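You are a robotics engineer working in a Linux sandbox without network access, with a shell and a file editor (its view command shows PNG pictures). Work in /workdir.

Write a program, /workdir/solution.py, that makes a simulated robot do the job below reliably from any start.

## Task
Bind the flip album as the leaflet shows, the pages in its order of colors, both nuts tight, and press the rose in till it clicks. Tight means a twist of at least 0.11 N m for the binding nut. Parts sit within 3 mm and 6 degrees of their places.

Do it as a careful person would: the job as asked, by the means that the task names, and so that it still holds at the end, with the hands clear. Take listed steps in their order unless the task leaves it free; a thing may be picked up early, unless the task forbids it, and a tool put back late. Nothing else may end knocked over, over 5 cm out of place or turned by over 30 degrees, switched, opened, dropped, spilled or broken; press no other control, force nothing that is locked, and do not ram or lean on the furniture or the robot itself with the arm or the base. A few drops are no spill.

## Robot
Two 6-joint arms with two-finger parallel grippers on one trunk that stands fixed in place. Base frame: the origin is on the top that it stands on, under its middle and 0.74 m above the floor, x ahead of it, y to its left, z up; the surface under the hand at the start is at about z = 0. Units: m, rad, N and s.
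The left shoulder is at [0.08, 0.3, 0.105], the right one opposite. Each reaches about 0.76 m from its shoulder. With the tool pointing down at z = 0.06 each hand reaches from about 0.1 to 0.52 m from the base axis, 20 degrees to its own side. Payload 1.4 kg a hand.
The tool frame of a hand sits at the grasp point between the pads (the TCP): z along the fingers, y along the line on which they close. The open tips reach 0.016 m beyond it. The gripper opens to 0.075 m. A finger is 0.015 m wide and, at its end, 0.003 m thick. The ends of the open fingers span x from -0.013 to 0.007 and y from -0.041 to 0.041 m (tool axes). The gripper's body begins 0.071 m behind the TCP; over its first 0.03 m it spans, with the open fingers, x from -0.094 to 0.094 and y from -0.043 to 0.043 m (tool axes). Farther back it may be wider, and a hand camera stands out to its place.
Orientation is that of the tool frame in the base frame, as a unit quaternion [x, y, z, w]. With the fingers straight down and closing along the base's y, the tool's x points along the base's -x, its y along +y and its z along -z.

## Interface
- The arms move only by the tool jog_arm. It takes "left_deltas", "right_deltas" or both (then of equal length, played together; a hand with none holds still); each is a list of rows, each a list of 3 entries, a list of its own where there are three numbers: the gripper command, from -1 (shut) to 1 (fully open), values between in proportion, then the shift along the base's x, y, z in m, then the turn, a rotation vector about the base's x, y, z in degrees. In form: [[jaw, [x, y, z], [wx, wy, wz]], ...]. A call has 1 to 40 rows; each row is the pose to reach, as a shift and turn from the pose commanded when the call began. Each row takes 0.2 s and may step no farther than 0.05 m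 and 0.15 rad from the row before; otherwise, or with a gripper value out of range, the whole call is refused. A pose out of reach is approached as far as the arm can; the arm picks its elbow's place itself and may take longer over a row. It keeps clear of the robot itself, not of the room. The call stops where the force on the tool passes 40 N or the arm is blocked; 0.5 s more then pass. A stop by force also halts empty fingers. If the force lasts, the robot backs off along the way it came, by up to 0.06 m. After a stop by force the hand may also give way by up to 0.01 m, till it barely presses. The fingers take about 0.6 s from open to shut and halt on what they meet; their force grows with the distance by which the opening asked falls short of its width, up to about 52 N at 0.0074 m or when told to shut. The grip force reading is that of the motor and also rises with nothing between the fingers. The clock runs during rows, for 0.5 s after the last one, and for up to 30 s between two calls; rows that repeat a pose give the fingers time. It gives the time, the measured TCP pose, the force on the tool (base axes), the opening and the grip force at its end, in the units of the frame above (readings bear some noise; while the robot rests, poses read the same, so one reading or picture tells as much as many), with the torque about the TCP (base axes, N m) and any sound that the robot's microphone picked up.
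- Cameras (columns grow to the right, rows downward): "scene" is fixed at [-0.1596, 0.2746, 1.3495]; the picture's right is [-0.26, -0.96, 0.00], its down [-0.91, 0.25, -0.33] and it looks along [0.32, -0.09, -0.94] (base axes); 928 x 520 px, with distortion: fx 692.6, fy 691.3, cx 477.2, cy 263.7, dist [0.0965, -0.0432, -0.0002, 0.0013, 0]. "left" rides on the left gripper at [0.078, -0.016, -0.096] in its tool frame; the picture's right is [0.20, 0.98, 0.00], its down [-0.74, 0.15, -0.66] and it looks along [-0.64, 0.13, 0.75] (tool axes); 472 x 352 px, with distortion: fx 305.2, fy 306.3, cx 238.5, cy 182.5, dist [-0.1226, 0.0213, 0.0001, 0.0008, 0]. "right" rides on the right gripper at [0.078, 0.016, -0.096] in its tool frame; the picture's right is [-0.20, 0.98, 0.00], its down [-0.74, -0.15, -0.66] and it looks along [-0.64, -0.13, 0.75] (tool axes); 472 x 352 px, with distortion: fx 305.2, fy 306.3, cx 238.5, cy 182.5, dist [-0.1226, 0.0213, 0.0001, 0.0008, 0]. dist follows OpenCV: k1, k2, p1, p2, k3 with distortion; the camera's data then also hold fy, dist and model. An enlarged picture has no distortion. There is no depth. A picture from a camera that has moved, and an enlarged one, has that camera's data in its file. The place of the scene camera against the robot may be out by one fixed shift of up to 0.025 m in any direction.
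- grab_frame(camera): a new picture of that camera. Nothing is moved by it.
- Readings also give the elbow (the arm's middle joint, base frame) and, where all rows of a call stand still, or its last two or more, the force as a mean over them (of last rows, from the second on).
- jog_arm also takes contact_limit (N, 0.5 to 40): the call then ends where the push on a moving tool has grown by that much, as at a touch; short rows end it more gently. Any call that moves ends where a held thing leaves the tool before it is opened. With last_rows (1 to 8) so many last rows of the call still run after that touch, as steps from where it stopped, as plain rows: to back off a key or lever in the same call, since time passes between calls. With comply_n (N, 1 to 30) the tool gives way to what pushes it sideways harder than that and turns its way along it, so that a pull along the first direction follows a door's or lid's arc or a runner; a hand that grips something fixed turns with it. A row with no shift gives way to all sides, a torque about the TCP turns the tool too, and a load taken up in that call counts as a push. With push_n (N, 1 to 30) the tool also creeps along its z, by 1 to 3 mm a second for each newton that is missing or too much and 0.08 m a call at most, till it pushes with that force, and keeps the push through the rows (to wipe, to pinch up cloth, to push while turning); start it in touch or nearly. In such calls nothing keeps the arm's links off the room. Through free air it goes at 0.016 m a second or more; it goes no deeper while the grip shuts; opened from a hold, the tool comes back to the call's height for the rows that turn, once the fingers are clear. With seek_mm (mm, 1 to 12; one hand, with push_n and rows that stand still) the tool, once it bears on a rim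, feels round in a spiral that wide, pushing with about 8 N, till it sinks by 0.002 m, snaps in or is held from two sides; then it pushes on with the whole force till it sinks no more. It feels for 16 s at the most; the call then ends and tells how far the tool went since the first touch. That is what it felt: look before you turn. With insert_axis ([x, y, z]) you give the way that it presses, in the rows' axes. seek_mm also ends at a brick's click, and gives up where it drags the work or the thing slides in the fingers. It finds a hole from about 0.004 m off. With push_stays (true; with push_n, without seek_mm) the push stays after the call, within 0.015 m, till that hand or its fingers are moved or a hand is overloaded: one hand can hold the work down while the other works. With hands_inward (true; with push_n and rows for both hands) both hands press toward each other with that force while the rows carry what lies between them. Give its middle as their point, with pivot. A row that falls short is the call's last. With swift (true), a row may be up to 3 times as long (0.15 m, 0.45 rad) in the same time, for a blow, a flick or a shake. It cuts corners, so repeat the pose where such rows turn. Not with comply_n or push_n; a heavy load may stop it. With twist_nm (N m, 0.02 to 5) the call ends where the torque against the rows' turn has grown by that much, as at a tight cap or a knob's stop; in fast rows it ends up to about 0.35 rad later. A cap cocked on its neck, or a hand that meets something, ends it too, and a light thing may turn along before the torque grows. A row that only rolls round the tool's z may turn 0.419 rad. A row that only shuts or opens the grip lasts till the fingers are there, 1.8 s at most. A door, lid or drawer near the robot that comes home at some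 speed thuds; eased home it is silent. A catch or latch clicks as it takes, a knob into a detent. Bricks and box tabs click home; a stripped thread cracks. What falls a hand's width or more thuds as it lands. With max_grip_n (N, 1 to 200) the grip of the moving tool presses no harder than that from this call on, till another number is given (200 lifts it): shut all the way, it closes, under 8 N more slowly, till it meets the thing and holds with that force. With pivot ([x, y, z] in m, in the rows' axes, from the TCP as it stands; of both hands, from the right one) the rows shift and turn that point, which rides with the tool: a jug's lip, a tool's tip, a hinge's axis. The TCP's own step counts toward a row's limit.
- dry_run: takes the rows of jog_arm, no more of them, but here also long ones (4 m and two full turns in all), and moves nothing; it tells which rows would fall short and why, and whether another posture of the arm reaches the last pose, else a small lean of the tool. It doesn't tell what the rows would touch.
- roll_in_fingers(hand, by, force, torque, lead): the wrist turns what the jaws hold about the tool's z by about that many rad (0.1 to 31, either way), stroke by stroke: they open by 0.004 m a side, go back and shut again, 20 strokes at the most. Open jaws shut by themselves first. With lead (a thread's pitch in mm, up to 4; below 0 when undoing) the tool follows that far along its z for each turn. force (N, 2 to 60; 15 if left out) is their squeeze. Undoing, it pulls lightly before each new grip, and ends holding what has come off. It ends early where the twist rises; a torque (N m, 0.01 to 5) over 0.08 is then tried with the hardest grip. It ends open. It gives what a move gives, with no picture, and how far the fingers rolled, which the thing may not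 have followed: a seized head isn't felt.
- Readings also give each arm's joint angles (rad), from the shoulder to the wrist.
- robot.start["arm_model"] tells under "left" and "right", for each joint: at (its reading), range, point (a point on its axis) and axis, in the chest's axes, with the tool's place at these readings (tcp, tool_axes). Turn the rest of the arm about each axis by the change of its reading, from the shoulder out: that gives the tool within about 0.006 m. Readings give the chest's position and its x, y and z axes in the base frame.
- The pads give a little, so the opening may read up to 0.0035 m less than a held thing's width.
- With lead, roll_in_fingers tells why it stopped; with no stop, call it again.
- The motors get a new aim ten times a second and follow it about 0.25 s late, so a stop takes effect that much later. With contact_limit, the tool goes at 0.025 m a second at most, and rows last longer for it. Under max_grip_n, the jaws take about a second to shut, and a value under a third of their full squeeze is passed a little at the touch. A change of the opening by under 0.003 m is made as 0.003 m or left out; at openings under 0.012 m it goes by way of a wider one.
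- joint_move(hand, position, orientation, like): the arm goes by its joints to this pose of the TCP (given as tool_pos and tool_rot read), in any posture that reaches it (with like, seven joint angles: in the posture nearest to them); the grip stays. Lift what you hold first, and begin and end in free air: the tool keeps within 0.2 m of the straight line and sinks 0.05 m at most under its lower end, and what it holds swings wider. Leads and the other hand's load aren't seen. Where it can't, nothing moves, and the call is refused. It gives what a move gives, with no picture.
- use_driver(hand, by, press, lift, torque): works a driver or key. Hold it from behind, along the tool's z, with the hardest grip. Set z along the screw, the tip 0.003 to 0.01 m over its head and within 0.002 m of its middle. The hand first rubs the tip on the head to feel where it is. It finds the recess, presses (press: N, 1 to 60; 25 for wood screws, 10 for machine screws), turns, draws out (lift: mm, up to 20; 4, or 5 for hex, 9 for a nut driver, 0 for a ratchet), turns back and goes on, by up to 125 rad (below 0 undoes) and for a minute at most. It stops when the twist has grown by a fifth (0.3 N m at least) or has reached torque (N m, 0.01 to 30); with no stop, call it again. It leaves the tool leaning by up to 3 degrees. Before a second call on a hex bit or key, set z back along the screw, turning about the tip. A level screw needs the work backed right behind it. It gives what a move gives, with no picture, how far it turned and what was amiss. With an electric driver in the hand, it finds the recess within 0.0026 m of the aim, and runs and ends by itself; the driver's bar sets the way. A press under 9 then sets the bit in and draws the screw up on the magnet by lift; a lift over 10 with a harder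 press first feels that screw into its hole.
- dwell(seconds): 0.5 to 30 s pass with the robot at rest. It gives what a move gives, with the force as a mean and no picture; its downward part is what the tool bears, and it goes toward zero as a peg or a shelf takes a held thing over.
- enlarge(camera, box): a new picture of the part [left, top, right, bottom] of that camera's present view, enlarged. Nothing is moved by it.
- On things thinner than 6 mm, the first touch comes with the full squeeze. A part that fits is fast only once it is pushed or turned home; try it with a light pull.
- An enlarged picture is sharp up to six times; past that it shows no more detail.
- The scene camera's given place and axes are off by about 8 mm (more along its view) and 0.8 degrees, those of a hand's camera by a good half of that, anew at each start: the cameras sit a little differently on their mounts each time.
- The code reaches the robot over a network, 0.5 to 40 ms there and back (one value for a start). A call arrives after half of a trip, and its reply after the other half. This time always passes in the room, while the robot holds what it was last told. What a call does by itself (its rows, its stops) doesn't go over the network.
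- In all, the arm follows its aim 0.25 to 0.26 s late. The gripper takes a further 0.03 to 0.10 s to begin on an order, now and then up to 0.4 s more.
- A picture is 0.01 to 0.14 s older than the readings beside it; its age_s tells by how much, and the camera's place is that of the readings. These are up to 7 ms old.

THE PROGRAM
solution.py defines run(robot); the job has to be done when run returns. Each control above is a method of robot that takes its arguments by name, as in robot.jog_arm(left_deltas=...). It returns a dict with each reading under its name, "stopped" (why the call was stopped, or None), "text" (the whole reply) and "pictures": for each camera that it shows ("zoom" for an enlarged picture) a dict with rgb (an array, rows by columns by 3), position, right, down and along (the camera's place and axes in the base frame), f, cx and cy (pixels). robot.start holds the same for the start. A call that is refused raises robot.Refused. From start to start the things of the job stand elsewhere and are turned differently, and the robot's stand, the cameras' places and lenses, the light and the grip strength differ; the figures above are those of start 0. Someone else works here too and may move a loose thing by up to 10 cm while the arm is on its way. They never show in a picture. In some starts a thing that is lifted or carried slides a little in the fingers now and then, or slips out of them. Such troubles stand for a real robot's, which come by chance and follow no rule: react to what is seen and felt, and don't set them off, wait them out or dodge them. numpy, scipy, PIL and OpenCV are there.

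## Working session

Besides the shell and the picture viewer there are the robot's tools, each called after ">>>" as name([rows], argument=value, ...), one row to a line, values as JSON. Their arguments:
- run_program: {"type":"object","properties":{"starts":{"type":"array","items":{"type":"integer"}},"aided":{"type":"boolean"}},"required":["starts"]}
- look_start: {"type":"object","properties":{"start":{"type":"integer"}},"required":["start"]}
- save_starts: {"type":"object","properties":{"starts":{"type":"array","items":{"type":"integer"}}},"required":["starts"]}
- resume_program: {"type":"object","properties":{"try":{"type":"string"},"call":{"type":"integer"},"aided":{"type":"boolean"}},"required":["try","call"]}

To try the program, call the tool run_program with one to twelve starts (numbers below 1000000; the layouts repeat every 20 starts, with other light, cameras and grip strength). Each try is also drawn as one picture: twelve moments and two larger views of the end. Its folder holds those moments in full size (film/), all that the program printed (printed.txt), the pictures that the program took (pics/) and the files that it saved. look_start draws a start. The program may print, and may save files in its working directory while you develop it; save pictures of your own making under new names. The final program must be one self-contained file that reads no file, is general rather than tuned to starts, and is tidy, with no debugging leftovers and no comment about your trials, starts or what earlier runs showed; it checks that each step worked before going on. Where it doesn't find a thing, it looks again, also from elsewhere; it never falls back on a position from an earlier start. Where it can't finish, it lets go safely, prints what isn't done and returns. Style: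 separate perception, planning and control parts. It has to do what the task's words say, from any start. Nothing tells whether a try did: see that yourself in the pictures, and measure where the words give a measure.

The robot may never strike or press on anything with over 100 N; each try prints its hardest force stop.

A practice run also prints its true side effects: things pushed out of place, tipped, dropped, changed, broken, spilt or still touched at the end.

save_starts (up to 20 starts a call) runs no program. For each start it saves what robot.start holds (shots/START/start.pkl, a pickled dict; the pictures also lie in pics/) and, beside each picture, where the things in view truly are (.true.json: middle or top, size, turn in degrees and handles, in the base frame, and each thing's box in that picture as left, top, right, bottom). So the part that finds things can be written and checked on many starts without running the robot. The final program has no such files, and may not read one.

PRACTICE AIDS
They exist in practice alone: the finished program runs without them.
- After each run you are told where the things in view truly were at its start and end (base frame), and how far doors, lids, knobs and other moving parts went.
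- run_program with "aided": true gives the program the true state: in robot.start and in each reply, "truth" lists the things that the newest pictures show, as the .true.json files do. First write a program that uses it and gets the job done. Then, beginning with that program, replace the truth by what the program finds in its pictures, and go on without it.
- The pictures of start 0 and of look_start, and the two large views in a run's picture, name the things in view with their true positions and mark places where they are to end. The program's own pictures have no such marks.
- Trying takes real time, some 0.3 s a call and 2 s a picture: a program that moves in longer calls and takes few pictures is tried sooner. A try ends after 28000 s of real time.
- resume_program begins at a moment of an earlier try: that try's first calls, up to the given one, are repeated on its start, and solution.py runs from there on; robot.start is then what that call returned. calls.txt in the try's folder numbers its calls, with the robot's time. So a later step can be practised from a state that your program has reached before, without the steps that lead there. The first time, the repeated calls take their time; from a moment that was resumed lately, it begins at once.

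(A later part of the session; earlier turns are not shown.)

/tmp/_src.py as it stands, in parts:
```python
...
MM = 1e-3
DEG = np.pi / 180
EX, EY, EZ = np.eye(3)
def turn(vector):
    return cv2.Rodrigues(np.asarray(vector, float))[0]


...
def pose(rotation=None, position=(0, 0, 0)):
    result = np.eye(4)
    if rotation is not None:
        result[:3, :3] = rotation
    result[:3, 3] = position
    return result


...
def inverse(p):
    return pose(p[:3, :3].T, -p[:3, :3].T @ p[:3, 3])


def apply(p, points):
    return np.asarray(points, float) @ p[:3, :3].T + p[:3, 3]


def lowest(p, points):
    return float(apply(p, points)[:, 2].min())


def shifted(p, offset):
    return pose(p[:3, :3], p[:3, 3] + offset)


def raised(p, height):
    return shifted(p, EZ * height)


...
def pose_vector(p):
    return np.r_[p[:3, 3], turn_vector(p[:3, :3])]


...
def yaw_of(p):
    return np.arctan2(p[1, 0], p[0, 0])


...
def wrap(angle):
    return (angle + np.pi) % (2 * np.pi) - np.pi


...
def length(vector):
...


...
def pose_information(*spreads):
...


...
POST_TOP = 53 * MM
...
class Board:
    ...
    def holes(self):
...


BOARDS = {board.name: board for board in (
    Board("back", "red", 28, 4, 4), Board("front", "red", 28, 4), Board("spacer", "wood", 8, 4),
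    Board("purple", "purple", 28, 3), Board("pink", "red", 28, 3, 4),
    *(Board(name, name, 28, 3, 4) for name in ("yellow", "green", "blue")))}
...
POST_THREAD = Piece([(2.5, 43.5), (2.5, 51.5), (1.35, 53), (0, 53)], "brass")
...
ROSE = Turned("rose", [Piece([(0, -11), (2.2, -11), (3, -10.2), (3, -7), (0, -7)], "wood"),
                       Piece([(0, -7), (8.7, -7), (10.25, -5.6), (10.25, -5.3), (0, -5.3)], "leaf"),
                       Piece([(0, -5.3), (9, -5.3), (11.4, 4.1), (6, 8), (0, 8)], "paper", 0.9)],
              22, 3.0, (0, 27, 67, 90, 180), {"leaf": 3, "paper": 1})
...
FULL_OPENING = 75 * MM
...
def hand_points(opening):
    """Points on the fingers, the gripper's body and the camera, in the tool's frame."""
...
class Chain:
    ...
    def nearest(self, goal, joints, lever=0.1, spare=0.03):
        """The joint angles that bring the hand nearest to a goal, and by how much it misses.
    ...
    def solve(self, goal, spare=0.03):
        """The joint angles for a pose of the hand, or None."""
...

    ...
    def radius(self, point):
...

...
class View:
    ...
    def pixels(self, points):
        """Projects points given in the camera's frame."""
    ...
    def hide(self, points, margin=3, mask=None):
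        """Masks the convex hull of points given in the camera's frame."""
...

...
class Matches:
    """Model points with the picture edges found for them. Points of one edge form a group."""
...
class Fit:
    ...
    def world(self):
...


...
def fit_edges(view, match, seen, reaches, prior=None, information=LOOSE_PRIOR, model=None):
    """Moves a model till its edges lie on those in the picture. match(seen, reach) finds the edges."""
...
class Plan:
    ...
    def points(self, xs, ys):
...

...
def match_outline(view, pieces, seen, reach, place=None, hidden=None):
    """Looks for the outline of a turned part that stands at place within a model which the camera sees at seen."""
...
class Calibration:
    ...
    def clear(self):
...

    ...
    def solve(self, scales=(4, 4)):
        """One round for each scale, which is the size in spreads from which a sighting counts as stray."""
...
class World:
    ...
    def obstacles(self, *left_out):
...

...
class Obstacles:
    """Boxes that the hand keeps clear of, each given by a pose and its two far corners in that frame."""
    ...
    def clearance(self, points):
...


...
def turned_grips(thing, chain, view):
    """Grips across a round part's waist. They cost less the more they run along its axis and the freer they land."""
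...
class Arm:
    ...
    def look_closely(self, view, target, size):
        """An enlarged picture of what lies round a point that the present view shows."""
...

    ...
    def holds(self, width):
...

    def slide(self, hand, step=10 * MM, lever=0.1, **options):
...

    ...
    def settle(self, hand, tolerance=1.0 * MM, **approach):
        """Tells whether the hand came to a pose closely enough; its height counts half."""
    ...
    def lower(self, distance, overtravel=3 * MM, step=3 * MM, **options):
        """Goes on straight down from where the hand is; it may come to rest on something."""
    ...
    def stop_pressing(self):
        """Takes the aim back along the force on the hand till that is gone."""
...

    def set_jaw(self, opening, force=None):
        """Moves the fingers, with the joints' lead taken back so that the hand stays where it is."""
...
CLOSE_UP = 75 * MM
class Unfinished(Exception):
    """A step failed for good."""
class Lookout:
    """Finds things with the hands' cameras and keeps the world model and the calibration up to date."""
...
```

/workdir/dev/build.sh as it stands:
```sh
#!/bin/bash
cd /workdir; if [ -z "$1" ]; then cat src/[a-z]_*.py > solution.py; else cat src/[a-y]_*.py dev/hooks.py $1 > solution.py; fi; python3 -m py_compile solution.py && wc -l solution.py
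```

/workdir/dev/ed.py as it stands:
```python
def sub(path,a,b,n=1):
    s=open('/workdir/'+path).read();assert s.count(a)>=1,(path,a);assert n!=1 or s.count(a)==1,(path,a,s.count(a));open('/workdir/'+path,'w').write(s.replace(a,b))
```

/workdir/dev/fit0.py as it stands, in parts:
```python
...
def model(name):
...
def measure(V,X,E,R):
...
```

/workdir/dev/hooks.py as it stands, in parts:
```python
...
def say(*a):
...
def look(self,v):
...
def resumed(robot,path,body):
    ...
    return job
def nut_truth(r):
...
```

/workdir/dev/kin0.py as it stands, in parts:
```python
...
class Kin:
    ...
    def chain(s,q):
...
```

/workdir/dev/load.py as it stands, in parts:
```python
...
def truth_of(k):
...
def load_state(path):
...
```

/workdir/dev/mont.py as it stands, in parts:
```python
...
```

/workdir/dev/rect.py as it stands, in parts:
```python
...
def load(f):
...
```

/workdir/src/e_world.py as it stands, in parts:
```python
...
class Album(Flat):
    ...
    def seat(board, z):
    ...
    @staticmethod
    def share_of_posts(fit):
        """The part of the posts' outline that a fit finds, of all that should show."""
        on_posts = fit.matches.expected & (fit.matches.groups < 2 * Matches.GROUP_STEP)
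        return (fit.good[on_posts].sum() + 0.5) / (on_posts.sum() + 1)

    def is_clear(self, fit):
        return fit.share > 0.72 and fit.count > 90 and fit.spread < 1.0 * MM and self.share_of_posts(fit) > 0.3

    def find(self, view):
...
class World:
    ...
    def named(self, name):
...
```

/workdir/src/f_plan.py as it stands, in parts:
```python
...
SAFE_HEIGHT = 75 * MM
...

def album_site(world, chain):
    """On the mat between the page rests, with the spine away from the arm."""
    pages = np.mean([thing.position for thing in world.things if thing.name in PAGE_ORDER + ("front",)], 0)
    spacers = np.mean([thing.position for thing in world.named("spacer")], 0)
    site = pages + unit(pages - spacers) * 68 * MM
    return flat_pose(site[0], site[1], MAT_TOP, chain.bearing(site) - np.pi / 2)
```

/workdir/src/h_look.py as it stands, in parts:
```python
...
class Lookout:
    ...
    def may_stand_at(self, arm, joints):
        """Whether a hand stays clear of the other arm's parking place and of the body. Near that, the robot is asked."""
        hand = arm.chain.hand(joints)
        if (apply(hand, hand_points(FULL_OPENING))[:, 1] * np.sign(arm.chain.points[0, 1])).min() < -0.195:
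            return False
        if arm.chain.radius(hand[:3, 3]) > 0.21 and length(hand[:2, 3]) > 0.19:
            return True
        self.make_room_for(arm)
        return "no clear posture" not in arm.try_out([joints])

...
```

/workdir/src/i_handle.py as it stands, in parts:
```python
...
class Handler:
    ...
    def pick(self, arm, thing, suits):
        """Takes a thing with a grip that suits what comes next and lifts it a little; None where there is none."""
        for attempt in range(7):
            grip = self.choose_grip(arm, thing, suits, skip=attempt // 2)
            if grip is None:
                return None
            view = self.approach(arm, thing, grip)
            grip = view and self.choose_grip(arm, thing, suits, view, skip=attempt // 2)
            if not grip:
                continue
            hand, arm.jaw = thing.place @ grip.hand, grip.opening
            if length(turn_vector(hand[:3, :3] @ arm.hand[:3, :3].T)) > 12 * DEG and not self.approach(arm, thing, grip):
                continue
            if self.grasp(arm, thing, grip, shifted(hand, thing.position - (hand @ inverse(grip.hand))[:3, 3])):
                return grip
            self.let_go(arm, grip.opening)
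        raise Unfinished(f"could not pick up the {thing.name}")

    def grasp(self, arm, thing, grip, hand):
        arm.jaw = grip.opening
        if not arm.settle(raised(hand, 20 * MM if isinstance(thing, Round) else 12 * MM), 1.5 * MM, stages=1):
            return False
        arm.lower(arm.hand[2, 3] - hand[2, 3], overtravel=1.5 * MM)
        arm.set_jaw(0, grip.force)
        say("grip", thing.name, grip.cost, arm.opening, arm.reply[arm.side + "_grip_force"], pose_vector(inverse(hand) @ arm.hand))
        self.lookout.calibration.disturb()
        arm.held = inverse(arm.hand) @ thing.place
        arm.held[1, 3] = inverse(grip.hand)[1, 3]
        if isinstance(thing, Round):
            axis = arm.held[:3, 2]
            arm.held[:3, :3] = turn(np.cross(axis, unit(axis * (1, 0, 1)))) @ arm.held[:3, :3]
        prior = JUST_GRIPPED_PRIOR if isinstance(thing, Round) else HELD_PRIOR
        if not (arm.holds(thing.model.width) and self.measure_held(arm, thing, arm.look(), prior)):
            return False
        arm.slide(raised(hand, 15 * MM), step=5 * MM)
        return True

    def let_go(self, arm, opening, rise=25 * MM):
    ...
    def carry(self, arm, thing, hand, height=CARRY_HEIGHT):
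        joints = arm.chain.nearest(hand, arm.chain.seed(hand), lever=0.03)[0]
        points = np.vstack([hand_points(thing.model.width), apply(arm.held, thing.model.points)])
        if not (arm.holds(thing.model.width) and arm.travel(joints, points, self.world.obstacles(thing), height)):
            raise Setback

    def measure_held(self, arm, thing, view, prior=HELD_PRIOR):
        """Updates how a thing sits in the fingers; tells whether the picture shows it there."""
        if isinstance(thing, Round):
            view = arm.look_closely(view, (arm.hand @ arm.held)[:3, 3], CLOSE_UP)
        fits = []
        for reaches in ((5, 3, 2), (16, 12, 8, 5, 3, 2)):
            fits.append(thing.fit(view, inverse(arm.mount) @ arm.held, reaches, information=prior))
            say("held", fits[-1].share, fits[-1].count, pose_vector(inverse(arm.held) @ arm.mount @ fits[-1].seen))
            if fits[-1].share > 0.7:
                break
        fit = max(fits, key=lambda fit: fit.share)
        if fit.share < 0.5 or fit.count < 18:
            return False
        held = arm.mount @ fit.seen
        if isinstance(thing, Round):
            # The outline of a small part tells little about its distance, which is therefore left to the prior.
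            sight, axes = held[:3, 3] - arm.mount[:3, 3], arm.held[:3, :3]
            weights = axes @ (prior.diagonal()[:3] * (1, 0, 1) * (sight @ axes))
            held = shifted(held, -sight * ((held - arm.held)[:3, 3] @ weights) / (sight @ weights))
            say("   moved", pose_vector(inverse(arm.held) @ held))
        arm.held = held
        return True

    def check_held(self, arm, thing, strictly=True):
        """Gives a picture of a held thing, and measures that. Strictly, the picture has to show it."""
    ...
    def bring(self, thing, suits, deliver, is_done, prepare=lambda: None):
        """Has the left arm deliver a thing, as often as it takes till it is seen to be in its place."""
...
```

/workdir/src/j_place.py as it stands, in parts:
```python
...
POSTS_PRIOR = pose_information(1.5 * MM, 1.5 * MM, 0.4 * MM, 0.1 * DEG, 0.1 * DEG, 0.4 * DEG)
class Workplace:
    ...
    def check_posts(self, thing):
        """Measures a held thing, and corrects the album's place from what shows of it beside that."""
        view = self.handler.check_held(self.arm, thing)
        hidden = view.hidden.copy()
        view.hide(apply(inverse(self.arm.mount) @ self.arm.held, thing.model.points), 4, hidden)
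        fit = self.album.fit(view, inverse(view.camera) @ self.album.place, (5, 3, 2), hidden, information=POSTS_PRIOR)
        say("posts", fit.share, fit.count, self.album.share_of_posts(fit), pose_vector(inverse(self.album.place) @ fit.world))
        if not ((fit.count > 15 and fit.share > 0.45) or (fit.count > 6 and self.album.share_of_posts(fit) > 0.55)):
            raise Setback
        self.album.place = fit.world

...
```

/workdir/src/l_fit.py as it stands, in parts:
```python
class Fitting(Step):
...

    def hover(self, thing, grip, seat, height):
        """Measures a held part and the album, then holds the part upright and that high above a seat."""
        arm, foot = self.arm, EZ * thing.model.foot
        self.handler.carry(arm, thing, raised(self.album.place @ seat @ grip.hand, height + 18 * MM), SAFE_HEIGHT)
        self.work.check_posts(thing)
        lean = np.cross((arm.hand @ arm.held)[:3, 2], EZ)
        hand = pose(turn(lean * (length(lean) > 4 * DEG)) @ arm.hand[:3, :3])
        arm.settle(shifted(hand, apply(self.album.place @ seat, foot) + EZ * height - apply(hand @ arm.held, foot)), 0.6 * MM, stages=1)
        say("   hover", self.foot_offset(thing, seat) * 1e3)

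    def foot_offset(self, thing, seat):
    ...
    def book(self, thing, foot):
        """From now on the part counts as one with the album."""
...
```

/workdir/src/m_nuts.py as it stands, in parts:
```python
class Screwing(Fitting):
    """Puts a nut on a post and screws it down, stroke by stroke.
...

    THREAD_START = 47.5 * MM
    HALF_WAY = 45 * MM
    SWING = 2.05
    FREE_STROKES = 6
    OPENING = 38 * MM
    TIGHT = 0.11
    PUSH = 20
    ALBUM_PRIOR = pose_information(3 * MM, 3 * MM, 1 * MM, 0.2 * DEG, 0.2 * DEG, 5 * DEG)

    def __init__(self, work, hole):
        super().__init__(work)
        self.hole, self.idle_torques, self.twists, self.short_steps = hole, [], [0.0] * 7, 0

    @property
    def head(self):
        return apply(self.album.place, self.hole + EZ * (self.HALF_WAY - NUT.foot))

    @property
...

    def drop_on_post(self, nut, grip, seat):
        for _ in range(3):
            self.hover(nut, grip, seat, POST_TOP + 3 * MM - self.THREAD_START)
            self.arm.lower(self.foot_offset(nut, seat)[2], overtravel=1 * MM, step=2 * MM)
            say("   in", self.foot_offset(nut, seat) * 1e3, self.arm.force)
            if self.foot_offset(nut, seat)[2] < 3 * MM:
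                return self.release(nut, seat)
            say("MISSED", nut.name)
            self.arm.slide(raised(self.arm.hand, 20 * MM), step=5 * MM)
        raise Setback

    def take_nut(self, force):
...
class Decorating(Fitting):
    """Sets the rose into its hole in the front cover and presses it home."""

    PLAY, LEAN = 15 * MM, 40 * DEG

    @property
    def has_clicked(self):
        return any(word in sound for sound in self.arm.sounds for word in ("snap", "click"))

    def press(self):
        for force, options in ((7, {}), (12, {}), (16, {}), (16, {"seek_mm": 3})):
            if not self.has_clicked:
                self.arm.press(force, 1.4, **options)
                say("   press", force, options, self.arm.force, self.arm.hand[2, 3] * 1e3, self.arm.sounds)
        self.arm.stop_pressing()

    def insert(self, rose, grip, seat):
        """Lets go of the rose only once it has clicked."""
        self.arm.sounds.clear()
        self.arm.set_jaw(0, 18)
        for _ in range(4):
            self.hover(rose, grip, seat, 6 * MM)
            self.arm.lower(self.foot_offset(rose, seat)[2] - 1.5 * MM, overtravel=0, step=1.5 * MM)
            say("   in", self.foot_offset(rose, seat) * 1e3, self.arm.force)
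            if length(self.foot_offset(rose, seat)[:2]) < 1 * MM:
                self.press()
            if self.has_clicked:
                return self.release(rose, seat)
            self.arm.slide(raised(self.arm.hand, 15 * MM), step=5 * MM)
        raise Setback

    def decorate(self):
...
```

```bash
cd /workdir && cat > /tmp/e.py <<'E'
exec(open('/workdir/dev/ed.py').read())
sub('src/e_world.py','''    def share_of_posts(fit):
        """The part of the posts' outline that a fit finds, of all that should show."""
        on_posts = fit.matches.expected & (fit.matches.groups < 2 * Matches.GROUP_STEP)
        return (fit.good[on_posts].sum() + 0.5) / (on_posts.sum() + 1)

    def is_clear(self, fit):
        return fit.share > 0.72 and fit.count > 90 and fit.spread < 1.0 * MM and self.share_of_posts(fit) > 0.3
''','''    def share_of_posts(fit, play=0.9):
        """The part of the posts' outline that a fit finds within a play in pixels, of all that should show."""
        on_posts = fit.matches.expected & (fit.matches.groups < 2 * Matches.GROUP_STEP)
        found = (fit.matches.weights > 0) & (np.abs(fit.errors) < play)
        return (found[on_posts].sum() + 0.5) / (on_posts.sum() + 1)

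    def is_clear(self, fit):
        return fit.share > 0.72 and fit.count > 90 and fit.spread < 1.0 * MM and self.share_of_posts(fit, 2.0) > 0.4
''')
sub('src/f_plan.py','''def album_site(world, chain):''','''class Search:
    """Where a seat may truly be, as offsets from where it is seen. Each miss makes its surroundings less likely.

    The camera is less sure along its heading than across it.
    """

    OFFSETS = np.mgrid[-3.5:3.6:0.25, -3.5:3.6:0.25].reshape(2, -1).T * MM
    PLAY = 0.6 * MM

    def __init__(self, heading, along, across):
        local = self.OFFSETS @ turn(EZ * heading)[:2, :2] / (along, across)
        self.belief = (1 + (local ** 2).sum(1) / 3) ** -2.5

    def nearness(self, offset):
        return np.exp(-0.5 * ((self.OFFSETS - offset[:2]) ** 2).sum(1) / self.PLAY ** 2)

    def best(self):
        return np.r_[max(self.OFFSETS, key=lambda offset: self.belief @ self.nearness(offset)), 0]

    def miss(self, offset):
        self.belief = self.belief * (1 - 0.85 * self.nearness(offset))


def album_site(world, chain):''')
sub('src/i_handle.py','''        if not (arm.holds(thing.model.width) and self.measure_held(arm, thing, arm.look(), prior)):
            return False
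''','''        if not (arm.holds(thing.model.width) and (self.measure_held(arm, thing, arm.look(), prior) or isinstance(thing, Round))):
            return False
''')
sub('src/i_handle.py','''            view = arm.look_closely(view, (arm.hand @ arm.held)[:3, 3], CLOSE_UP)
        fits = []''','''            view = arm.look_closely(view, (arm.hand @ arm.held)[:3, 3], CLOSE_UP)
        fits = []''')
sub('src/i_handle.py','''        if isinstance(thing, Round):
            # The outline of a small part tells little about its distance, which is therefore left to the prior.''','''        if thing.model is ROSE:
            # A ragged outline tells little about the distance, which is therefore left to the prior.''')
sub('src/j_place.py','''        """Measures a held thing, and corrects the album's place from what shows of it beside that."""
        view = self.handler.check_held(self.arm, thing)
        hidden = view.hidden.copy()
        view.hide(apply(inverse(self.arm.mount) @ self.arm.held, thing.model.points), 4, hidden)
        fit = self.album.fit(view, inverse(view.camera) @ self.album.place, (5, 3, 2), hidden, information=POSTS_PRIOR)
''','''        """Measures a held thing, and corrects the album's place from what shows of it beside that; gives the picture."""
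        view = self.handler.check_held(self.arm, thing)
        fit = self.album.fit(view, inverse(view.camera) @ self.album.place, (5, 3, 2), self.hidden_by(thing, view),
                             information=POSTS_PRIOR)
''')
sub('src/j_place.py','''            raise Setback
        self.album.place = fit.world

''','''            raise Setback
        self.album.place = fit.world
        return view

    def hidden_by(self, thing, view):
        """What the hand and the thing in it hide of a picture."""
        hidden = view.hidden.copy()
        view.hide(apply(inverse(self.arm.mount) @ self.arm.held, thing.model.points), 4, hidden)
        return hidden

''')
sub('src/l_fit.py','''    def hover(self, thing, grip, seat, height):
        """Measures a held part and the album, then holds the part upright and that high above a seat."""
        arm, foot = self.arm, EZ * thing.model.foot
        self.handler.carry(arm, thing, raised(self.album.place @ seat @ grip.hand, height + 18 * MM), SAFE_HEIGHT)
        self.work.check_posts(thing)
        lean = np.cross((arm.hand @ arm.held)[:3, 2], EZ)
        hand = pose(turn(lean * (length(lean) > 4 * DEG)) @ arm.hand[:3, :3])
        arm.settle(shifted(hand, apply(self.album.place @ seat, foot) + EZ * height - apply(hand @ arm.held, foot)), 0.6 * MM, stages=1)
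        say("   hover", self.foot_offset(thing, seat) * 1e3)
''','''    def measure(self, thing):
        self.work.check_posts(thing)

    def hover(self, thing, grip, seat, offset):
        """Measures a held part and the album, then holds the part upright at an offset from a seat."""
        arm, foot = self.arm, EZ * thing.model.foot
        above = raised(self.album.place @ seat @ grip.hand, offset[2] + 18 * MM)
        self.handler.carry(arm, thing, shifted(above, -above[:3, 0] * (1, 1, 0) * 6 * MM), SAFE_HEIGHT)
        self.measure(thing)
        lean = np.cross((arm.hand @ arm.held)[:3, 2], EZ)
        hand = pose(turn(lean * (length(lean) > 4 * DEG)) @ arm.hand[:3, :3])
        goal = apply(self.album.place, apply(seat, foot) + offset)
        arm.settle(shifted(hand, goal - apply(hand @ arm.held, foot)), 0.6 * MM, stages=1)
        say("   hover", self.foot_offset(thing, seat) * 1e3, "aim", offset * 1e3)
''')
sub('src/m_nuts.py','''    def drop_on_post(self, nut, grip, seat):
        for _ in range(3):
            self.hover(nut, grip, seat, POST_TOP + 3 * MM - self.THREAD_START)
            self.arm.lower(self.foot_offset(nut, seat)[2], overtravel=1 * MM, step=2 * MM)
            say("   in", self.foot_offset(nut, seat) * 1e3, self.arm.force)
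            if self.foot_offset(nut, seat)[2] < 3 * MM:
                return self.release(nut, seat)
            say("MISSED", nut.name)
            self.arm.slide(raised(self.arm.hand, 20 * MM), step=5 * MM)
        raise Setback
''','''    def measure(self, thing):
        """Goes by the post itself where that shows, as the cover has play on it."""
        view, post = self.work.check_posts(thing), self.album.place @ pose(None, self.hole)
        view = self.arm.look_closely(view, apply(post, EZ * POST_TOP), 30 * MM)
        hidden = self.work.hidden_by(thing, view)
        fit = fit_edges(view, lambda at, reach: match_outline(view, [POST_THREAD], at, reach, hidden=hidden),
                        inverse(view.camera) @ post, (6, 4, 3, 2), information=self.POST_PRIOR)
        say("post", fit.share, fit.count, pose_vector(inverse(post) @ fit.world), noted(view, fit))
        if fit.share > 0.7 and fit.count > 10:
            self.album.place = fit.world @ pose(None, -self.hole)

    def drop_on_post(self, nut, grip, seat):
        arm, search = self.arm, Search(yaw_of(seat @ grip.hand), 0.8 * MM, 0.45 * MM)
        arm.set_jaw(0, 30)
        for _ in range(10):
            self.hover(nut, grip, seat, search.best() + EZ * (POST_TOP + 3 * MM - self.THREAD_START))
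            arm.lower(self.foot_offset(nut, seat)[2], overtravel=1 * MM, step=2 * MM)
            offset = self.foot_offset(nut, seat)
            self.handler.check_held(arm, nut, strictly=False)
            say("   in", offset * 1e3, "along", -offset @ turn(EZ * yaw_of(seat @ grip.hand)) * 1e3, "then", self.foot_offset(nut, seat) * 1e3, arm.force)
            if self.foot_offset(nut, seat)[2] < 3 * MM:
                return self.release(nut, seat)
            say("MISSED", nut.name)
            search.miss(offset)
            arm.slide(raised(arm.hand, 20 * MM), step=5 * MM)
        raise Setback
''')
sub('src/m_nuts.py','''    ALBUM_PRIOR = pose_information(3 * MM, 3 * MM, 1 * MM, 0.2 * DEG, 0.2 * DEG, 5 * DEG)
''','''    ALBUM_PRIOR = pose_information(3 * MM, 3 * MM, 1 * MM, 0.2 * DEG, 0.2 * DEG, 5 * DEG)
    POST_PRIOR = pose_information(1 * MM, 1 * MM, 0.02 * MM, 0.01 * DEG, 0.01 * DEG, 0.01 * DEG)
''')
sub('src/m_nuts.py','''    def press(self):
        for force, options in ((7, {}), (12, {}), (16, {}), (16, {"seek_mm": 3})):
            if not self.has_clicked:
                self.arm.press(force, 1.4, **options)
                say("   press", force, options, self.arm.force, self.arm.hand[2, 3] * 1e3, self.arm.sounds)
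        self.arm.stop_pressing()

    def insert(self, rose, grip, seat):
        """Lets go of the rose only once it has clicked."""
        self.arm.sounds.clear()
        self.arm.set_jaw(0, 18)
        for _ in range(4):
            self.hover(rose, grip, seat, 6 * MM)
            self.arm.lower(self.foot_offset(rose, seat)[2] - 1.5 * MM, overtravel=0, step=1.5 * MM)
            say("   in", self.foot_offset(rose, seat) * 1e3, self.arm.force)
            if length(self.foot_offset(rose, seat)[:2]) < 1 * MM:
                self.press()
            if self.has_clicked:
                return self.release(rose, seat)
            self.arm.slide(raised(self.arm.hand, 15 * MM), step=5 * MM)
        raise Setback
''','''    def press(self, hardest):
        for force in (7, 12, hardest):
            if not self.has_clicked:
                self.arm.press(force, 1.4)
                say("   press", force, self.arm.force, self.arm.hand[2, 3] * 1e3, self.arm.sounds)

    def feel_distance(self, rose, seat):
        """Corrects the rose's distance from the camera, now that its peg is known to bear on the cover."""
        arm = self.arm
        self.handler.check_held(arm, rose, strictly=False)
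        sight = arm.held[:3, 3] - arm.mount[:3, 3]
        sunk = self.PEG - self.YIELD * arm.force[2] - self.foot_offset(rose, seat)[2]
        arm.held = shifted(arm.held, sight * sunk / (arm.hand[2, :3] @ sight))
        say("   felt", sunk * 1e3, self.foot_offset(rose, seat) * 1e3, arm.held[:3, 3] * 1e3)

    def insert(self, rose, grip, seat):
        """Lets go of the rose only once it has clicked."""
        arm, search = self.arm, Search(yaw_of(seat @ grip.hand), 1.0 * MM, 0.6 * MM)
        arm.sounds.clear()
        arm.set_jaw(0, 18)
        for attempt in range(10):
            self.hover(rose, grip, seat, search.best() + EZ * (self.PEG + 3 * MM))
            arm.lower(self.foot_offset(rose, seat)[2] - 2 * MM, overtravel=0, step=1.5 * MM)
            say("   in", self.foot_offset(rose, seat) * 1e3, arm.force)
            self.press(16 + attempt)
            if self.has_clicked:
                arm.stop_pressing()
                return self.release(rose, seat)
            self.feel_distance(rose, seat)
            search.miss(self.foot_offset(rose, seat))
            tips_clear = lowest(inverse(self.album.place) @ arm.hand, hand_points(ROSE.width)) - self.album.top > self.PEG - 1 * MM
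            arm.stop_pressing()
            arm.slide(raised(arm.hand, 15 * MM), step=5 * MM)
            if not tips_clear:
                break
        raise Setback
''')
sub('src/m_nuts.py','''    PLAY, LEAN = 15 * MM, 40 * DEG
''','''    PLAY, LEAN = 15 * MM, 40 * DEG
    PEG, YIELD = 4 * MM, 0.06 * MM
''')
E
python3 /tmp/e.py && cat >> dev/hooks.py <<'E'
def noted(view,f):
    m=f.matches;view.record['fits'].append(dict(name='post',px=view.pixels(apply(f.seen,m.points)),good=f.good,expected=m.expected,seen=f.seen,start=None,share=f.share,hidden=None));return ''
E
cat > dev/n8.py <<'E'
def release(self,thing,seat):
    say('HIT');print('hit')
    raise Unfinished('x')
def body(job):
    s=Screwing(job.work,BOARDS['back'].holes()[0])
    nut=min(job.work.world.named("nut"), key=lambda nut: s.arm.chain.radius(nut.position))
    s.bring(nut, s.hole+EZ*s.THREAD_START, s.drop_on_post);print('ok',nut_truth(s.arm.robot))
    s.book(nut,s.hole+EZ*s.HALF_WAY)
    s=Screwing(job.work,BOARDS['back'].holes()[1])
    nut=job.work.world.named("nut")[0]
    s.bring(nut, s.hole+EZ*s.THREAD_START, s.drop_on_post);print('ok',nut_truth(s.arm.robot))
    s.book(nut,s.hole+EZ*s.HALF_WAY)
    job.decorate();print('ok',nut_truth(s.arm.robot))
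def run(robot): resumed(robot,'/workdir/runs/STATE',body)
E
sed 's#STATE#040_start18/state_442.pkl#' dev/n8.py > /tmp/n.py; dev/build.sh /tmp/n.py; grep -c . runs/040_start18/calls.txt; ls runs/040_start18/state_44*
```

```text
2604 solution.py
1138
runs/040_start18/state_442.pkl
```

>>> resume_program(try="040_start18", call=442, aided=true)

```text
start 18: the program ran to its end; ended at 723 s after 353 calls; force stops 0; side effects: none; picture: runs/045_start18/film.png
truly, at the start (base frame, m): back cover middle [0.193, 0.064, 0.033], turned -11.0 degrees; spacer strip middle [0.385, 0.206, 0.017], turned 0.0 degrees; album page middle [0.29, -0.069, 0.019], turned -90.0 degrees; spacer strip middle [0.385, 0.163, 0.017], turned 0.0 degrees; album page middle [0.204, 0.301, 0.019], turned -90.0 degrees; spacer strip middle [0.385, 0.12, 0.017], turned 0.0 degrees; album page middle [0.376, -0.069, 0.019], turned -90.0 degrees; spacer strip middle [0.385, 0.077, 0.017], turned 0.0 degrees; album page middle [0.376, 0.301, 0.019], turned -90.0 degrees; spacer strip middle [0.385, 0.034, 0.017], turned 0.0 degrees; album page middle [0.204, -0.069, 0.017], turned -90.0 degrees; front cover middle [0.29, 0.305, 0.017], turned -90.0 degrees; binding nut middle [0.088, -0.106, 0.009], turned -121.0 degrees; binding nut middle [0.402, -0.269, 0.015], turned -54.0 degrees; page rest middle [0.29, 0.305, 0.011], turned -90.0 degrees; spacer rest middle [0.385, 0.12, 0.011], turned -90.0 degrees
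truly, at the end (base frame, m): back cover middle [0.211, 0.134, 0.033], turned -135.0 degrees; spacer strip middle [0.225, 0.12, 0.012], turned 45.0 degrees; album page middle [0.208, 0.132, 0.017], turned -135.0 degrees; spacer strip middle [0.225, 0.12, 0.019], turned -135.0 degrees; album page middle [0.208, 0.131, 0.024], turned -135.0 degrees; spacer strip middle [0.225, 0.12, 0.026], turned -136.0 degrees; album page middle [0.208, 0.132, 0.031], turned -135.0 degrees; album page middle [0.208, 0.131, 0.038], turned -135.0 degrees; spacer strip middle [0.225, 0.119, 0.04], turned -135.0 degrees; album page middle [0.209, 0.132, 0.043], turned -136.0 degrees; front cover middle [0.211, 0.134, 0.047], turned -136.0 degrees; binding nut middle [0.257, 0.151, 0.063], turned -55.0 degrees; binding nut middle [0.193, 0.088, 0.063], turned -127.0 degrees; paper rose middle [0.176, 0.114, 0.055], turned -108.0 degrees; spacer rest middle [0.385, 0.12, 0.011], turned -90.0 degrees; page rest middle [0.29, 0.305, 0.011], turned -90.0 degrees
ok album [0.21, 0.133] -135 t0 |  nut (-45 19) z54 rel 80 t0
ok album [0.209, 0.134] -135 t0 |  nut (-45 20) z54 rel 80 t0 |  nut (45 21) z54 rel 9 t0
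ok album [0.211, 0.134] -135 t0 |  nut (-45 21) z54 rel 80 t0 |  nut (45 20) z54 rel 8 t0 | rose (39 -11) z45 rel 27 t0
```

```bash
cd /workdir && grep -v '!!\|dry' runs/045_start18/log.txt | cut -c1-170
```

```text
c447 close nut 0.9254 49 0.7948 [0.0903 -0.1064 0.013] 0.1037 -0.1038
c452 close nut 0.9042 48 0.723 [0.0893 -0.1063 0.0128] 0.1174 -0.2932
c457 grip nut 2.618 0.021 13.3 (-0.2 0.5 0.9 | -0.1 -0.1 -0.1)
c459 held 0.7917 29 (-0.0 -0.4 0.3 | 0.9 -0.5 0.0)
c465 held 0.8125 30 (0.4 0.2 0.4 | 0.7 0.8 0.0)
c465 posts 0.8678 231 0.6346 (0.3 0.2 -0.7 | -0.0 0.0 0.2)
c466 post 1 10 (0.8 0.8 0.0 | -0.0 0.0 -0.0) 
c472    hover [0.1 0.8 8.9] aim [0 0 8.5]
c476 held 0.8056 31 (0.2 0.1 0.2 | -0.2 0.5 -0.0)
c476    in [-0.5 0.6 4.8] along [0 0.8 -4.8] then [-0.6 0.6 5.1] [2.7 -1.9 7.1]
c476 MISSED nut
c481 held 0.8333 30 (-0.1 -0.0 -0.0 | 0.2 -0.6 0.0)
c481 posts 0.861 234 0.6346 (1.2 -0.7 -0.1 | -0.0 -0.0 -0.3)
c482 post 0.7 7 (0.6 0.9 0.0 | -0.0 0.0 -0.0) 
c488    hover [-0.1 -0.3 9] aim [0 -0.2 8.5]
c492 held 0.8069 31 (0.2 0.0 0.1 | -0.4 0.1 -0.0)
c492    in [-0.4 -0 5.2] along [-0.3 0.3 -5.2] then [-0.6 -0 5.4] [1.6 -1.3 7.3]
c492 MISSED nut
c497 held 0.8125 30 (-0.3 -0.1 -0.3 | 0.7 -0.3 0.0)
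c497 posts 0.8574 235 0.5962 (-0.1 -0.1 0.0 | -0.0 0.0 -0.1)
c498 post 0.9 9 (0.7 1.0 0.0 | -0.0 0.0 -0.0) 
c500    hover [0.9 -0.1 8.2] aim [0.5 0.2 8.5]
c505 held 0.6944 29 (-0.4 -0.4 -0.7 | -1.6 0.2 0.0)
c505 held 0.547 23 (-3.8 -2.0 -4.5 | -1.1 7.1 0.1)
c505    in [-0 1.5 -0.1] along [1 1.2 0.1] then [0.2 2.4 -0.8] [-0.1 0.1 3]
c511 sight back 0.9002 212 (0.8 1.6 -0.3 | -0.1 -0.3 0.2) 4.903 0.2921
c512 close nut 0.6222 42 0.6721 [0.2622 0.1482 0.0649] 0.7212 51.8
c512 seated nut [-0.9 -1.5 -1.7] 0
c521 close nut 0.9663 51 0.8447 [0.4043 -0.2715 0.0181] 0.5277 5.037
c526 grip nut 0 0.0213 9.3 (1.4 0.0 -0.8 | -0.2 0.1 -0.2)
c528 held 1 42 (-0.2 -0.0 0.3 | 0.8 0.2 0.0)
c529 rearrange nut right [0.28 0.02 0.0191] 0 0
c533 held 1 42 (0.2 -0.0 -0.3 | 0.0 -0.1 -0.0)
c543 close nut 0.9001 53 0.8786 [0.2822 0.02 0.0175] 0.6508 4.447
c549 close nut 0.9667 51 0.8379 [0.2824 0.0174 0.018] 0.4186 4.88
c553 grip nut 0 0.021 13.3 (-0.1 0.9 0.3 | 0.0 0.2 -0.1)
c555 held 1 40 (0.4 -0.1 -0.0 | 0.4 0.4 0.0)
c561 held 0.6528 25 (0.4 -0.4 -0.8 | 0.1 -0.3 -0.0)
c561 held 0.6528 25 (0.4 -0.4 -0.8 | 0.1 -0.3 -0.0)
c561 posts 0.8611 101 0.5 (0.0 0.2 -0.6 | 0.0 0.0 -0.0)
c562 post 0.9 9 (1.0 0.3 0.0 | -0.0 0.0 -0.0) 
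c564    hover [0.3 -0.4 8.8] aim [0 0 8.5]
c567 held 0.6061 25 (0.2 -0.1 -0.2 | 0.5 -0.6 -0.0)
c567 held 0.6317 26 (0.3 -0.1 -0.2 | 0.7 -1.0 0.0)
c567    in [0.3433 -0.4285 0.167] along [0.1873 -0.5161 -0.167] then [0.4276 0.047 -0.0395] [0.3 0.1 1]
c573 sight back 0.9147 173 (-1.8 -1.7 0.0 | -0.5 0.0 -0.7) 5.379 0.5364
c574 close nut 0.8178 52 0.4572 [0.1986 0.088 0.0668] 0.5742 53.73
c574 seated nut [-0.3 -1.2 0.2] 0
c691 close rose 0.8921 43 0.5082 [0.1527 0.3513 0.0152] 5.199 4.004
c766 close rose 0.7868 37 0.4924 [0.1529 0.3509 0.0161] 4.297 4.937
c771 grip rose 17.09 0.0213 12.3 (0.4 0.4 0.1 | -0.1 -0.0 0.1)
c773 held 0.913 29 (-0.4 0.2 0.1 | -0.1 -2.1 0.0)
c773    moved (-0.4 0.3 0.0 | -0.1 -2.1 0.0)
c780 held 0.8098 29 (0.2 0.1 -0.1 | -0.7 4.3 -0.0)
c780    moved (0.2 0.1 -0.0 | -0.7 4.3 -0.0)
c780 posts 0.9556 87 0.5 (1.4 0.1 -0.4 | -0.0 0.0 -0.2)
c782    hover [0.2 -0.6 6.8] aim [0 0 7]
c783    in [0.3 -0.2 2.8] [-0.1 0.3 0.1]
c784    press 7 [-2.4 -3.5 9.2] 67.79 []
c785    press 12 [-4.6 -4.2 12.7] 66.44 ['snap']
c794 sight back 0.8877 152 (-0.7 0.6 -0.2 | -0.5 -0.3 -0.1) 5.321 0.6162
c795 close rose 0.846 47 0.6458 [0.1809 0.1117 0.0549] 8.958 43.73
c795 seated rose [-1.5 -1.9 -1.1] 8.958
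```

```bash
cd /workdir && python3 dev/show.py runs/045_start18 470 466 482 498 505 562 567 && grep -c dry runs/045_start18/log.txt && sed -n '/c574 seated/,/c766/p' runs/045_start18/log.txt | cut -c1-250 | sed -n '1,8p'
```

```text
184
c574 seated nut [-0.3 -1.2 0.2] 0
c575    dry left hand would fall short: row 1 (row 1: the arm would meet the robot's body; short by 0.071 m and 0.611 rad; no clear posture reaches the last pose from here; it does with the tool turned by [-0.471, 0.227, 0.035] rad about the base axe
c576    dry left hand would fall short: row 1 (row 1: joint 6 at its end (1 is at the shoulder); short by 0.159 m and 1.815 rad; no clear posture reaches the last pose from here; it does with the tool turned by [-0.384, 0.349, 0.017] rad about the ba
c577    dry left hand would fall short: row 1 (row 1: the arm would meet the robot's body; short by 0.085 m and 0.628 rad; no clear posture reaches the last pose from here; it does with the tool turned by [-0.384, 0.349, 0.035] rad about the base axe
c578    dry left hand would fall short: row 1 (row 1: joint 6 at its end (1 is at the shoulder); short by 0.155 m and 1.588 rad; no clear posture reaches the last pose from here; it does with the tool turned by [-0.157, 0.489, 0.0] rad about the base
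c579    dry left hand would fall short: row 1 (row 1: the arm would meet the robot's body; short by 0.091 m and 0.559 rad; no clear posture reaches the last pose from here; it does with the tool turned by [-0.279, 0.436, 0.035] rad about the base axe
c580    dry left hand would fall short: row 1 (row 1: joint 6 at its end (1 is at the shoulder); short by 0.15 m and 1.326 rad; no clear posture reaches the last pose from here; it does with the tool turned by [-0.297, 0.436, 0.0] rad about the base 
c581    dry left hand would fall short: row 1 (row 1: joint 6 at its end (1 is at the shoulder); short by 0.143 m and 1.082 rad; no clear posture reaches the last pose from here)
```

View /workdir/v/a.png

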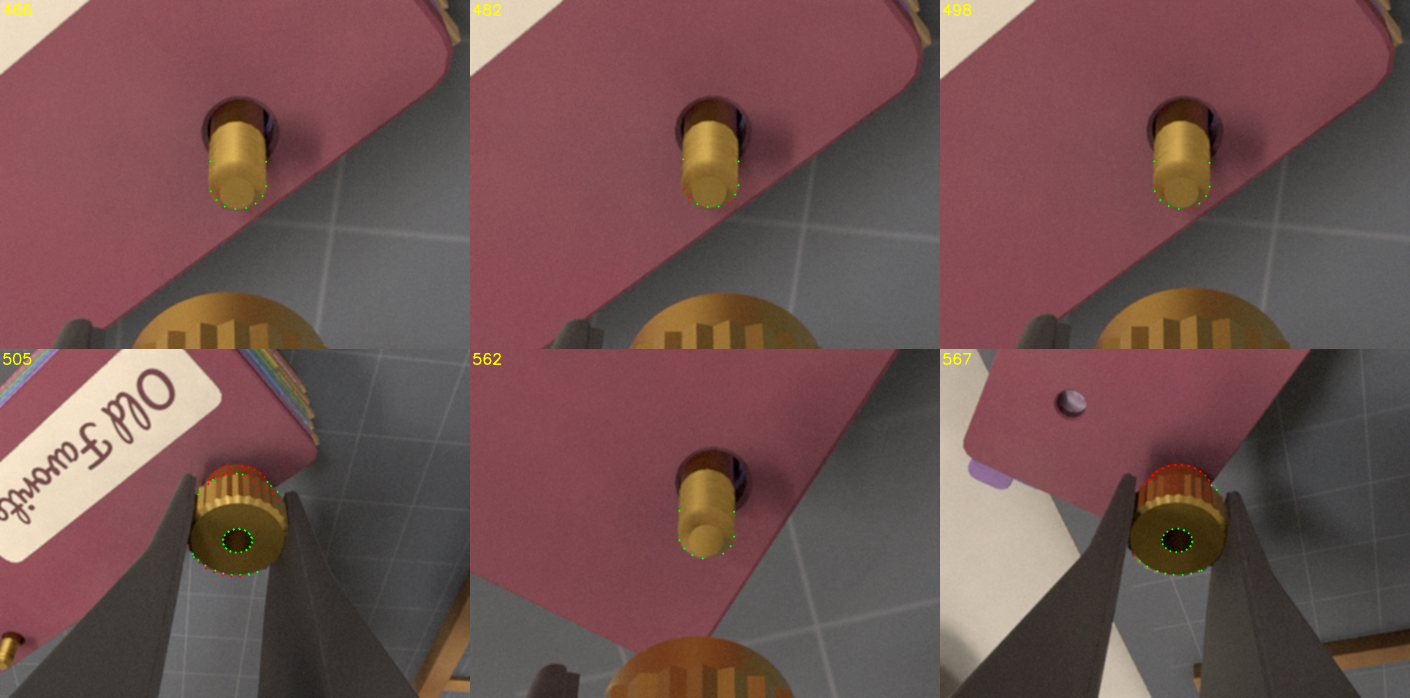

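```bash
cd /workdir && cat > /tmp/e.py <<'E'
exec(open('/workdir/dev/ed.py').read())
sub('src/m_nuts.py','fit.share > 0.7 and fit.count > 10','fit.share > 0.65 and fit.count > 6')
sub('src/i_handle.py','''            self.let_go(arm, grip.opening)
        raise Unfinished(f"could not pick up the {thing.name}")
''','''            self.let_go(arm, grip.opening)
        return None
''')
sub('src/i_handle.py','''and lifts it a little; None where there is none."""''','''and lifts it a little; gives the grip, or None."""''')
sub('src/h_look.py','''        hand = arm.chain.hand(joints)
        if (apply(hand, hand_points(FULL_OPENING))[:, 1] * np.sign(arm.chain.points[0, 1])).min() < -0.195:
            return False
''','''        hand, shoulder = arm.chain.hand(joints), arm.chain.points[0]
        by_pole = np.linalg.norm(np.linspace(shoulder[:2], hand[:2, 3], 20), axis=1).min() < 60 * MM
        if by_pole or (apply(hand, hand_points(FULL_OPENING))[:, 1] * np.sign(shoulder[1])).min() < -0.195:
            return False
''')
E
python3 /tmp/e.py; awk '/checkpoint press the rose/{p=1} p' runs/040_start14/log.txt | grep -v dry | cut -c1-150 | head -30; grep 'rose' runs/040_start14/log.txt | head -8 | cut -c1-150; ls runs/040_start14/state_1*; python3 - <<'E'
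exec(open('/workdir/dev/load.py').read())
print([t for t in truth_of(14) if 'rose' in t['name']])
L=pickle.load(open('runs/040_start14/record.pkl','rb'))
print([t for t in L[-1]['truth']])
E
```

```text
c1001 == checkpoint press the rose in
c1004 sight back 0.9714 164 (-2.8 0.6 -2.5 | 1.7 0.9 0.6) 5.952 0.4085
c1009 grip back 3 0.056 14.4 (-0.1 1.5 -3.1 | 0.2 -0.1 -0.1)
c1010 held 0.6387 73 (1.4 0.1 0.5 | 1.2 -0.2 0.0)
c1010 held 0.6387 73 (1.3 0.1 0.5 | 1.2 -0.2 -0.0)
c1014 held 0.674 75 (-0.0 0.0 -0.1 | 0.1 0.1 0.0)
c1014 held 0.6813 75 (-0.0 0.0 -0.1 | 0.0 0.1 0.0)
c1025 sight back 0.8929 171 (1.4 -0.3 0.0 | -1.1 -0.1 0.1) 6.027 1.151
c1029 close rose 0.9605 51 0.7764 [0.337 0.394 0.0164] 26.96 5.615
c1029 final album [0.272, 0.069] -137 t0 |  nut (-45 20) z49 rel 219 t0 |  nut (45 20) z49 rel 23 t0
c1034 Traceback (most recent call last):
  File "solution.py", line 2480, in guarded
    try: body(job)
         ~~~~^^^^^
  File "solution.py", line 2522, in body
    try: job.do();print('DONE');say('DONE')
         ~~~~~~^^
  File "solution.py", line 2424, in do
    step(*arguments)
    ~~~~^^^^^^^^^^^^
  File "solution.py", line 2418, in decorate
    Decorating(self.work).decorate()
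    ~~~~~~~~~~~~~~~~~~~~~~~~~~~~~~^^
  File "solution.py", line 2385, in decorate
    self.bring(rose, foot, self.insert)
    ~~~~~~~~~~^^^^^^^^^^^^^^^^^^^^^^^^^
  File "solution.py", line 2224, in bring
    self.handler.bring(thing, lambda grip: self.seat_for(thing, grip, foot) is not None,
    ~~~~~~~~~~~~~~~~~~^^^^^^^^^^^^^^^^^^^^^^^^^^^^^^^^^^^^^^^^^^^^^^^^^^^^^^^^^^^^^^^^^^
                       lambda grip: deliver(thing, grip, self.seat_for(thing, grip, foot)),
c81 close rose 0.2718 18 0.4303 [0.334 0.2965 0.0104] 22.27 -0.606
c85 close rose 0.4688 15 0.5002 [0.3357 0.2944 0.0118] 27.32 1.009
c86 close rose 0.9315 61 0.7139 [0.3401 0.3935 0.0161] 25.11 5.231
c1001 == checkpoint press the rose in
c1029 close rose 0.9605 51 0.7764 [0.337 0.394 0.0164] 26.96 5.615
    self.bring(rose, foot, self.insert)
sol.Unfinished: no way to take hold of the rose
runs/040_start14/state_1001.pkl
runs/040_start14/state_135.pkl
runs/040_start14/state_173.pkl
[{'name': 'paper rose', 'centre': [0.336, 0.399, 0.016], 'size': [0.022, 0.022, 0.019], 'yaw': -123.0, 'tilt': 27, 'foot_top_z': [0.0, 0.031], 'box': [407, 3, 451, 45]}]
[{'name': 'back cover', 'centre': [0.272, 0.069, 0.033], 'size': [0.13, 0.056, 0.053], 'yaw': -137.0, 'tilt': 0, 'foot_top_z': [0.006, 0.059]}, {'name': 'spacer strip', 'centre': [0.286, 0.054, 0.012], 'size': [0.13, 0.016, 0.004], 'yaw': -137.0, 'tilt': 0, 'foot_top_z': [0.01, 0.014]}, {'name': 'album page', 'centre': [0.27, 0.067, 0.017], 'size': [0.138, 0.056, 0.007], 'yaw': -137.0, 'tilt': 0, 'foot_top_z': [0.014, 0.021]}, {'name': 'spacer strip', 'centre': [0.286, 0.054, 0.019], 'size': [0.13, 0.016, 0.004], 'yaw': -137.0, 'tilt': 0, 'foot_top_z': [0.017, 0.021]}, {'name': 'album page', 'centre': [0.27, 0.066, 0.024], 'size': [0.138, 0.056, 0.007], 'yaw':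 -137.0, 'tilt': 0, 'foot_top_z': [0.021, 0.028]}, {'name': 'spacer strip', 'centre': [0.286, 0.054, 0.026], 'size': [0.13, 0.016, 0.004], 'yaw': -137.0, 'tilt': 0, 'foot_top_z': [0.024, 0.028]}, {'name': 'album page', 'centre': [0.269, 0.067, 0.031], 'size': [0.138, 0.056, 0.007], 'yaw': -138.0, 'tilt': 0, 'foot_top_z': [0.028, 0.035]}, {'name': 'spacer strip', 'centre': [0.286, 0.054, 0.033], 'size': [0.13, 0.016, 0.004], 'yaw': -138.0, 'tilt': 0, 'foot_top_z': [0.031, 0.035]}, {'name': 'album page', 'centre': [0.269, 0.067, 0.038], 'size': [0.138, 0.056, 0.007], 'yaw': -138.0, 'tilt': 0, 'foot_top_z': [0.035, 0.042]}, {'name': 'spacer strip', 'centre': [0.286, 0.055, 0.04], 'size': [0.13, 0.016, 0.004], 'yaw': -137.0, 'tilt': 0, 'foot_top_z': [0.038, 0.042]}, {'name': 'album page', 'centre': [0.27, 0.067, 0.043], 'size': [0.138, 0.056, 0.003], 'yaw': -137.0, 'tilt': 0, 'foot_top_z': [0.042, 0.045]}, {'name': 'front cover', 'centre': [0.273, 0.07, 0.047], 'size': [0.13, 0.056, 0.004], 'yaw': -137.0, 'tilt': 0, 'foot_top_z': [0.045, 0.049]}, {'name': 'binding nut', 'centre': [0.319, 0.085, 0.058], 'size': [0.022, 0.022, 0.018], 'yaw': 82.0, 'tilt': 0, 'foot_top_z': [0.049, 0.067]}, {'name': 'binding nut', 'centre': [0.253, 0.024, 0.058], 'size': [0.022, 0.022, 0.018], 'yaw': -114.0, 'tilt': 0, 'foot_top_z': [0.049, 0.067]}, {'name': 'paper rose', 'centre': [0.336, 0.399, 0.016], 'size': [0.022, 0.022, 0.019], 'yaw': -123.0, 'tilt': 27, 'foot_top_z': [0.0, 0.031]}, {'name': 'rose holder', 'centre': [0.3, 0.385, 0.013], 'size': [0.05, 0.05, 0.014], 'yaw': -90.0, 'tilt': 0, 'foot_top_z': [0.006, 0.02]}]
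```

```bash
cd /workdir && cat > /tmp/t.py <<'E'
exec(open('/workdir/dev/load.py').read())
def say(*a): pass
job=load_state('runs/040_start14/state_1001.pkl');w=job.work;H=w.handler;arm=w.arm
L=pickle.load(open('runs/040_start14/record.pkl','rb'));r=[r for r in L if r['call']==1029][0]
rose=w.world.named('rose')[0];rose.place=r['camera']@r['fits'][0]['seen'];w.album.place=w.site
print(rose.place, w.world.mat, apply(w.world.mat,[-.175,.315,0]))
Lookout.may_stand_at=lambda s,a,j:True
for pl in (rose.place,shifted(rose.place,(0,0,.0004))):
  rose.place=pl
  for g in sorted(turned_grips(rose,arm.chain,None),key=lambda g:g.cost)[:30]:
    hand=rose.place@g.hand;ob=w.world.obstacles(rose);j=arm.chain.solve(hand,spare=.05)
    P=apply(hand,hand_points(g.opening))
    cl=[Obstacles([b]).clearance(P) for b in w.world.fixed]
    print('%.0f pitch %.0f open %.0f clear %.1f box %d'%(g.cost,g.pitch/DEG,g.opening*1e3,ob.clearance(P)*1e3,np.argmin(cl)),'head %.0f'%(wrap(yaw_of(hand)+np.pi)/DEG),j is not None, j is not None and '%.2f'%(arm.chain.nearest(raised(hand,.03),j,spare=.04)[1]*1e3))
  break
print(len(w.world.fixed))
E
python3 /tmp/t.py; sed -n '/c1029 close/,$p' runs/040_start14/log.txt | cut -c1-200 | head -8
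```

```text
[[ 0.79  0.42  0.45  0.34]
 [-0.45  0.89 -0.05  0.39]
 [-0.42 -0.16  0.89  0.02]
 [ 0.    0.    0.    1.  ]] [[ 1.    0.02  0.    0.47]
 [-0.02  1.    0.    0.06]
 [ 0.    0.    1.    0.  ]
 [ 0.    0.    0.    1.  ]] [0.3  0.38 0.  ]
3 pitch 2 open 36 clear -0.4 box 30 head -7 False False
4 pitch 3 open 36 clear -0.4 box 30 head -7 False False
7 pitch 2 open 36 clear -0.2 box 30 head 173 False False
8 pitch 7 open 36 clear -0.4 box 30 head -7 True 2.93
8 pitch 3 open 36 clear -0.2 box 30 head 173 False False
9 pitch 8 open 36 clear -0.3 box 30 head -7 False False
12 pitch 7 open 36 clear -0.2 box 30 head 173 False False
13 pitch 12 open 36 clear -0.3 box 30 head -7 True 0.00
13 pitch 2 open 30 clear -0.1 box 30 head -7 False False
13 pitch 8 open 36 clear -0.1 box 30 head 173 False False
14 pitch 13 open 36 clear -0.1 box 30 head -7 False False
14 pitch 3 open 30 clear -0.1 box 30 head -7 False False
17 pitch 12 open 36 clear -0.1 box 30 head 173 False False
17 pitch 2 open 30 clear 0.0 box 30 head 173 False False
18 pitch 17 open 36 clear -0.2 box 30 head -7 True 0.00
18 pitch 7 open 30 clear -0.1 box 30 head -7 True 2.93
18 pitch 13 open 36 clear 0.0 box 30 head 173 False False
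18 pitch 3 open 30 clear 0.1 box 30 head 173 False False
19 pitch 8 open 30 clear -0.0 box 30 head -7 False False
22 pitch 17 open 36 clear -0.9 box 30 head 173 False False
22 pitch 7 open 30 clear 0.1 box 30 head 173 False False
23 pitch 22 open 36 clear -0.0 box 30 head -7 True 0.00
23 pitch 12 open 30 clear -0.0 box 30 head -7 True 0.00
23 pitch 8 open 30 clear 0.2 box 30 head 173 False False
24 pitch 13 open 30 clear 0.1 box 30 head -7 False False
27 pitch 22 open 36 clear -1.7 box 30 head 173 False False
27 pitch 12 open 30 clear -0.0 box 30 head 173 False False
28 pitch 27 open 36 clear 0.0 box 30 head -7 True 0.00
28 pitch 17 open 30 clear 0.1 box 30 head -7 True 0.00
28 pitch 13 open 30 clear 0.3 box 30 head 173 False False
31
c1029 close rose 0.9605 51 0.7764 [0.337 0.394 0.0164] 26.96 5.615
c1029 final album [0.272, 0.069] -137 t0 |  nut (-45 20) z49 rel 219 t0 |  nut (45 20) z49 rel 23 t0
c1034 Traceback (most recent call last):
  File "solution.py", line 2480, in guarded
    try: body(job)
         ~~~~^^^^^
  File "solution.py", line 2522, in body
    try: job.do();print('DONE');say('DONE')
```

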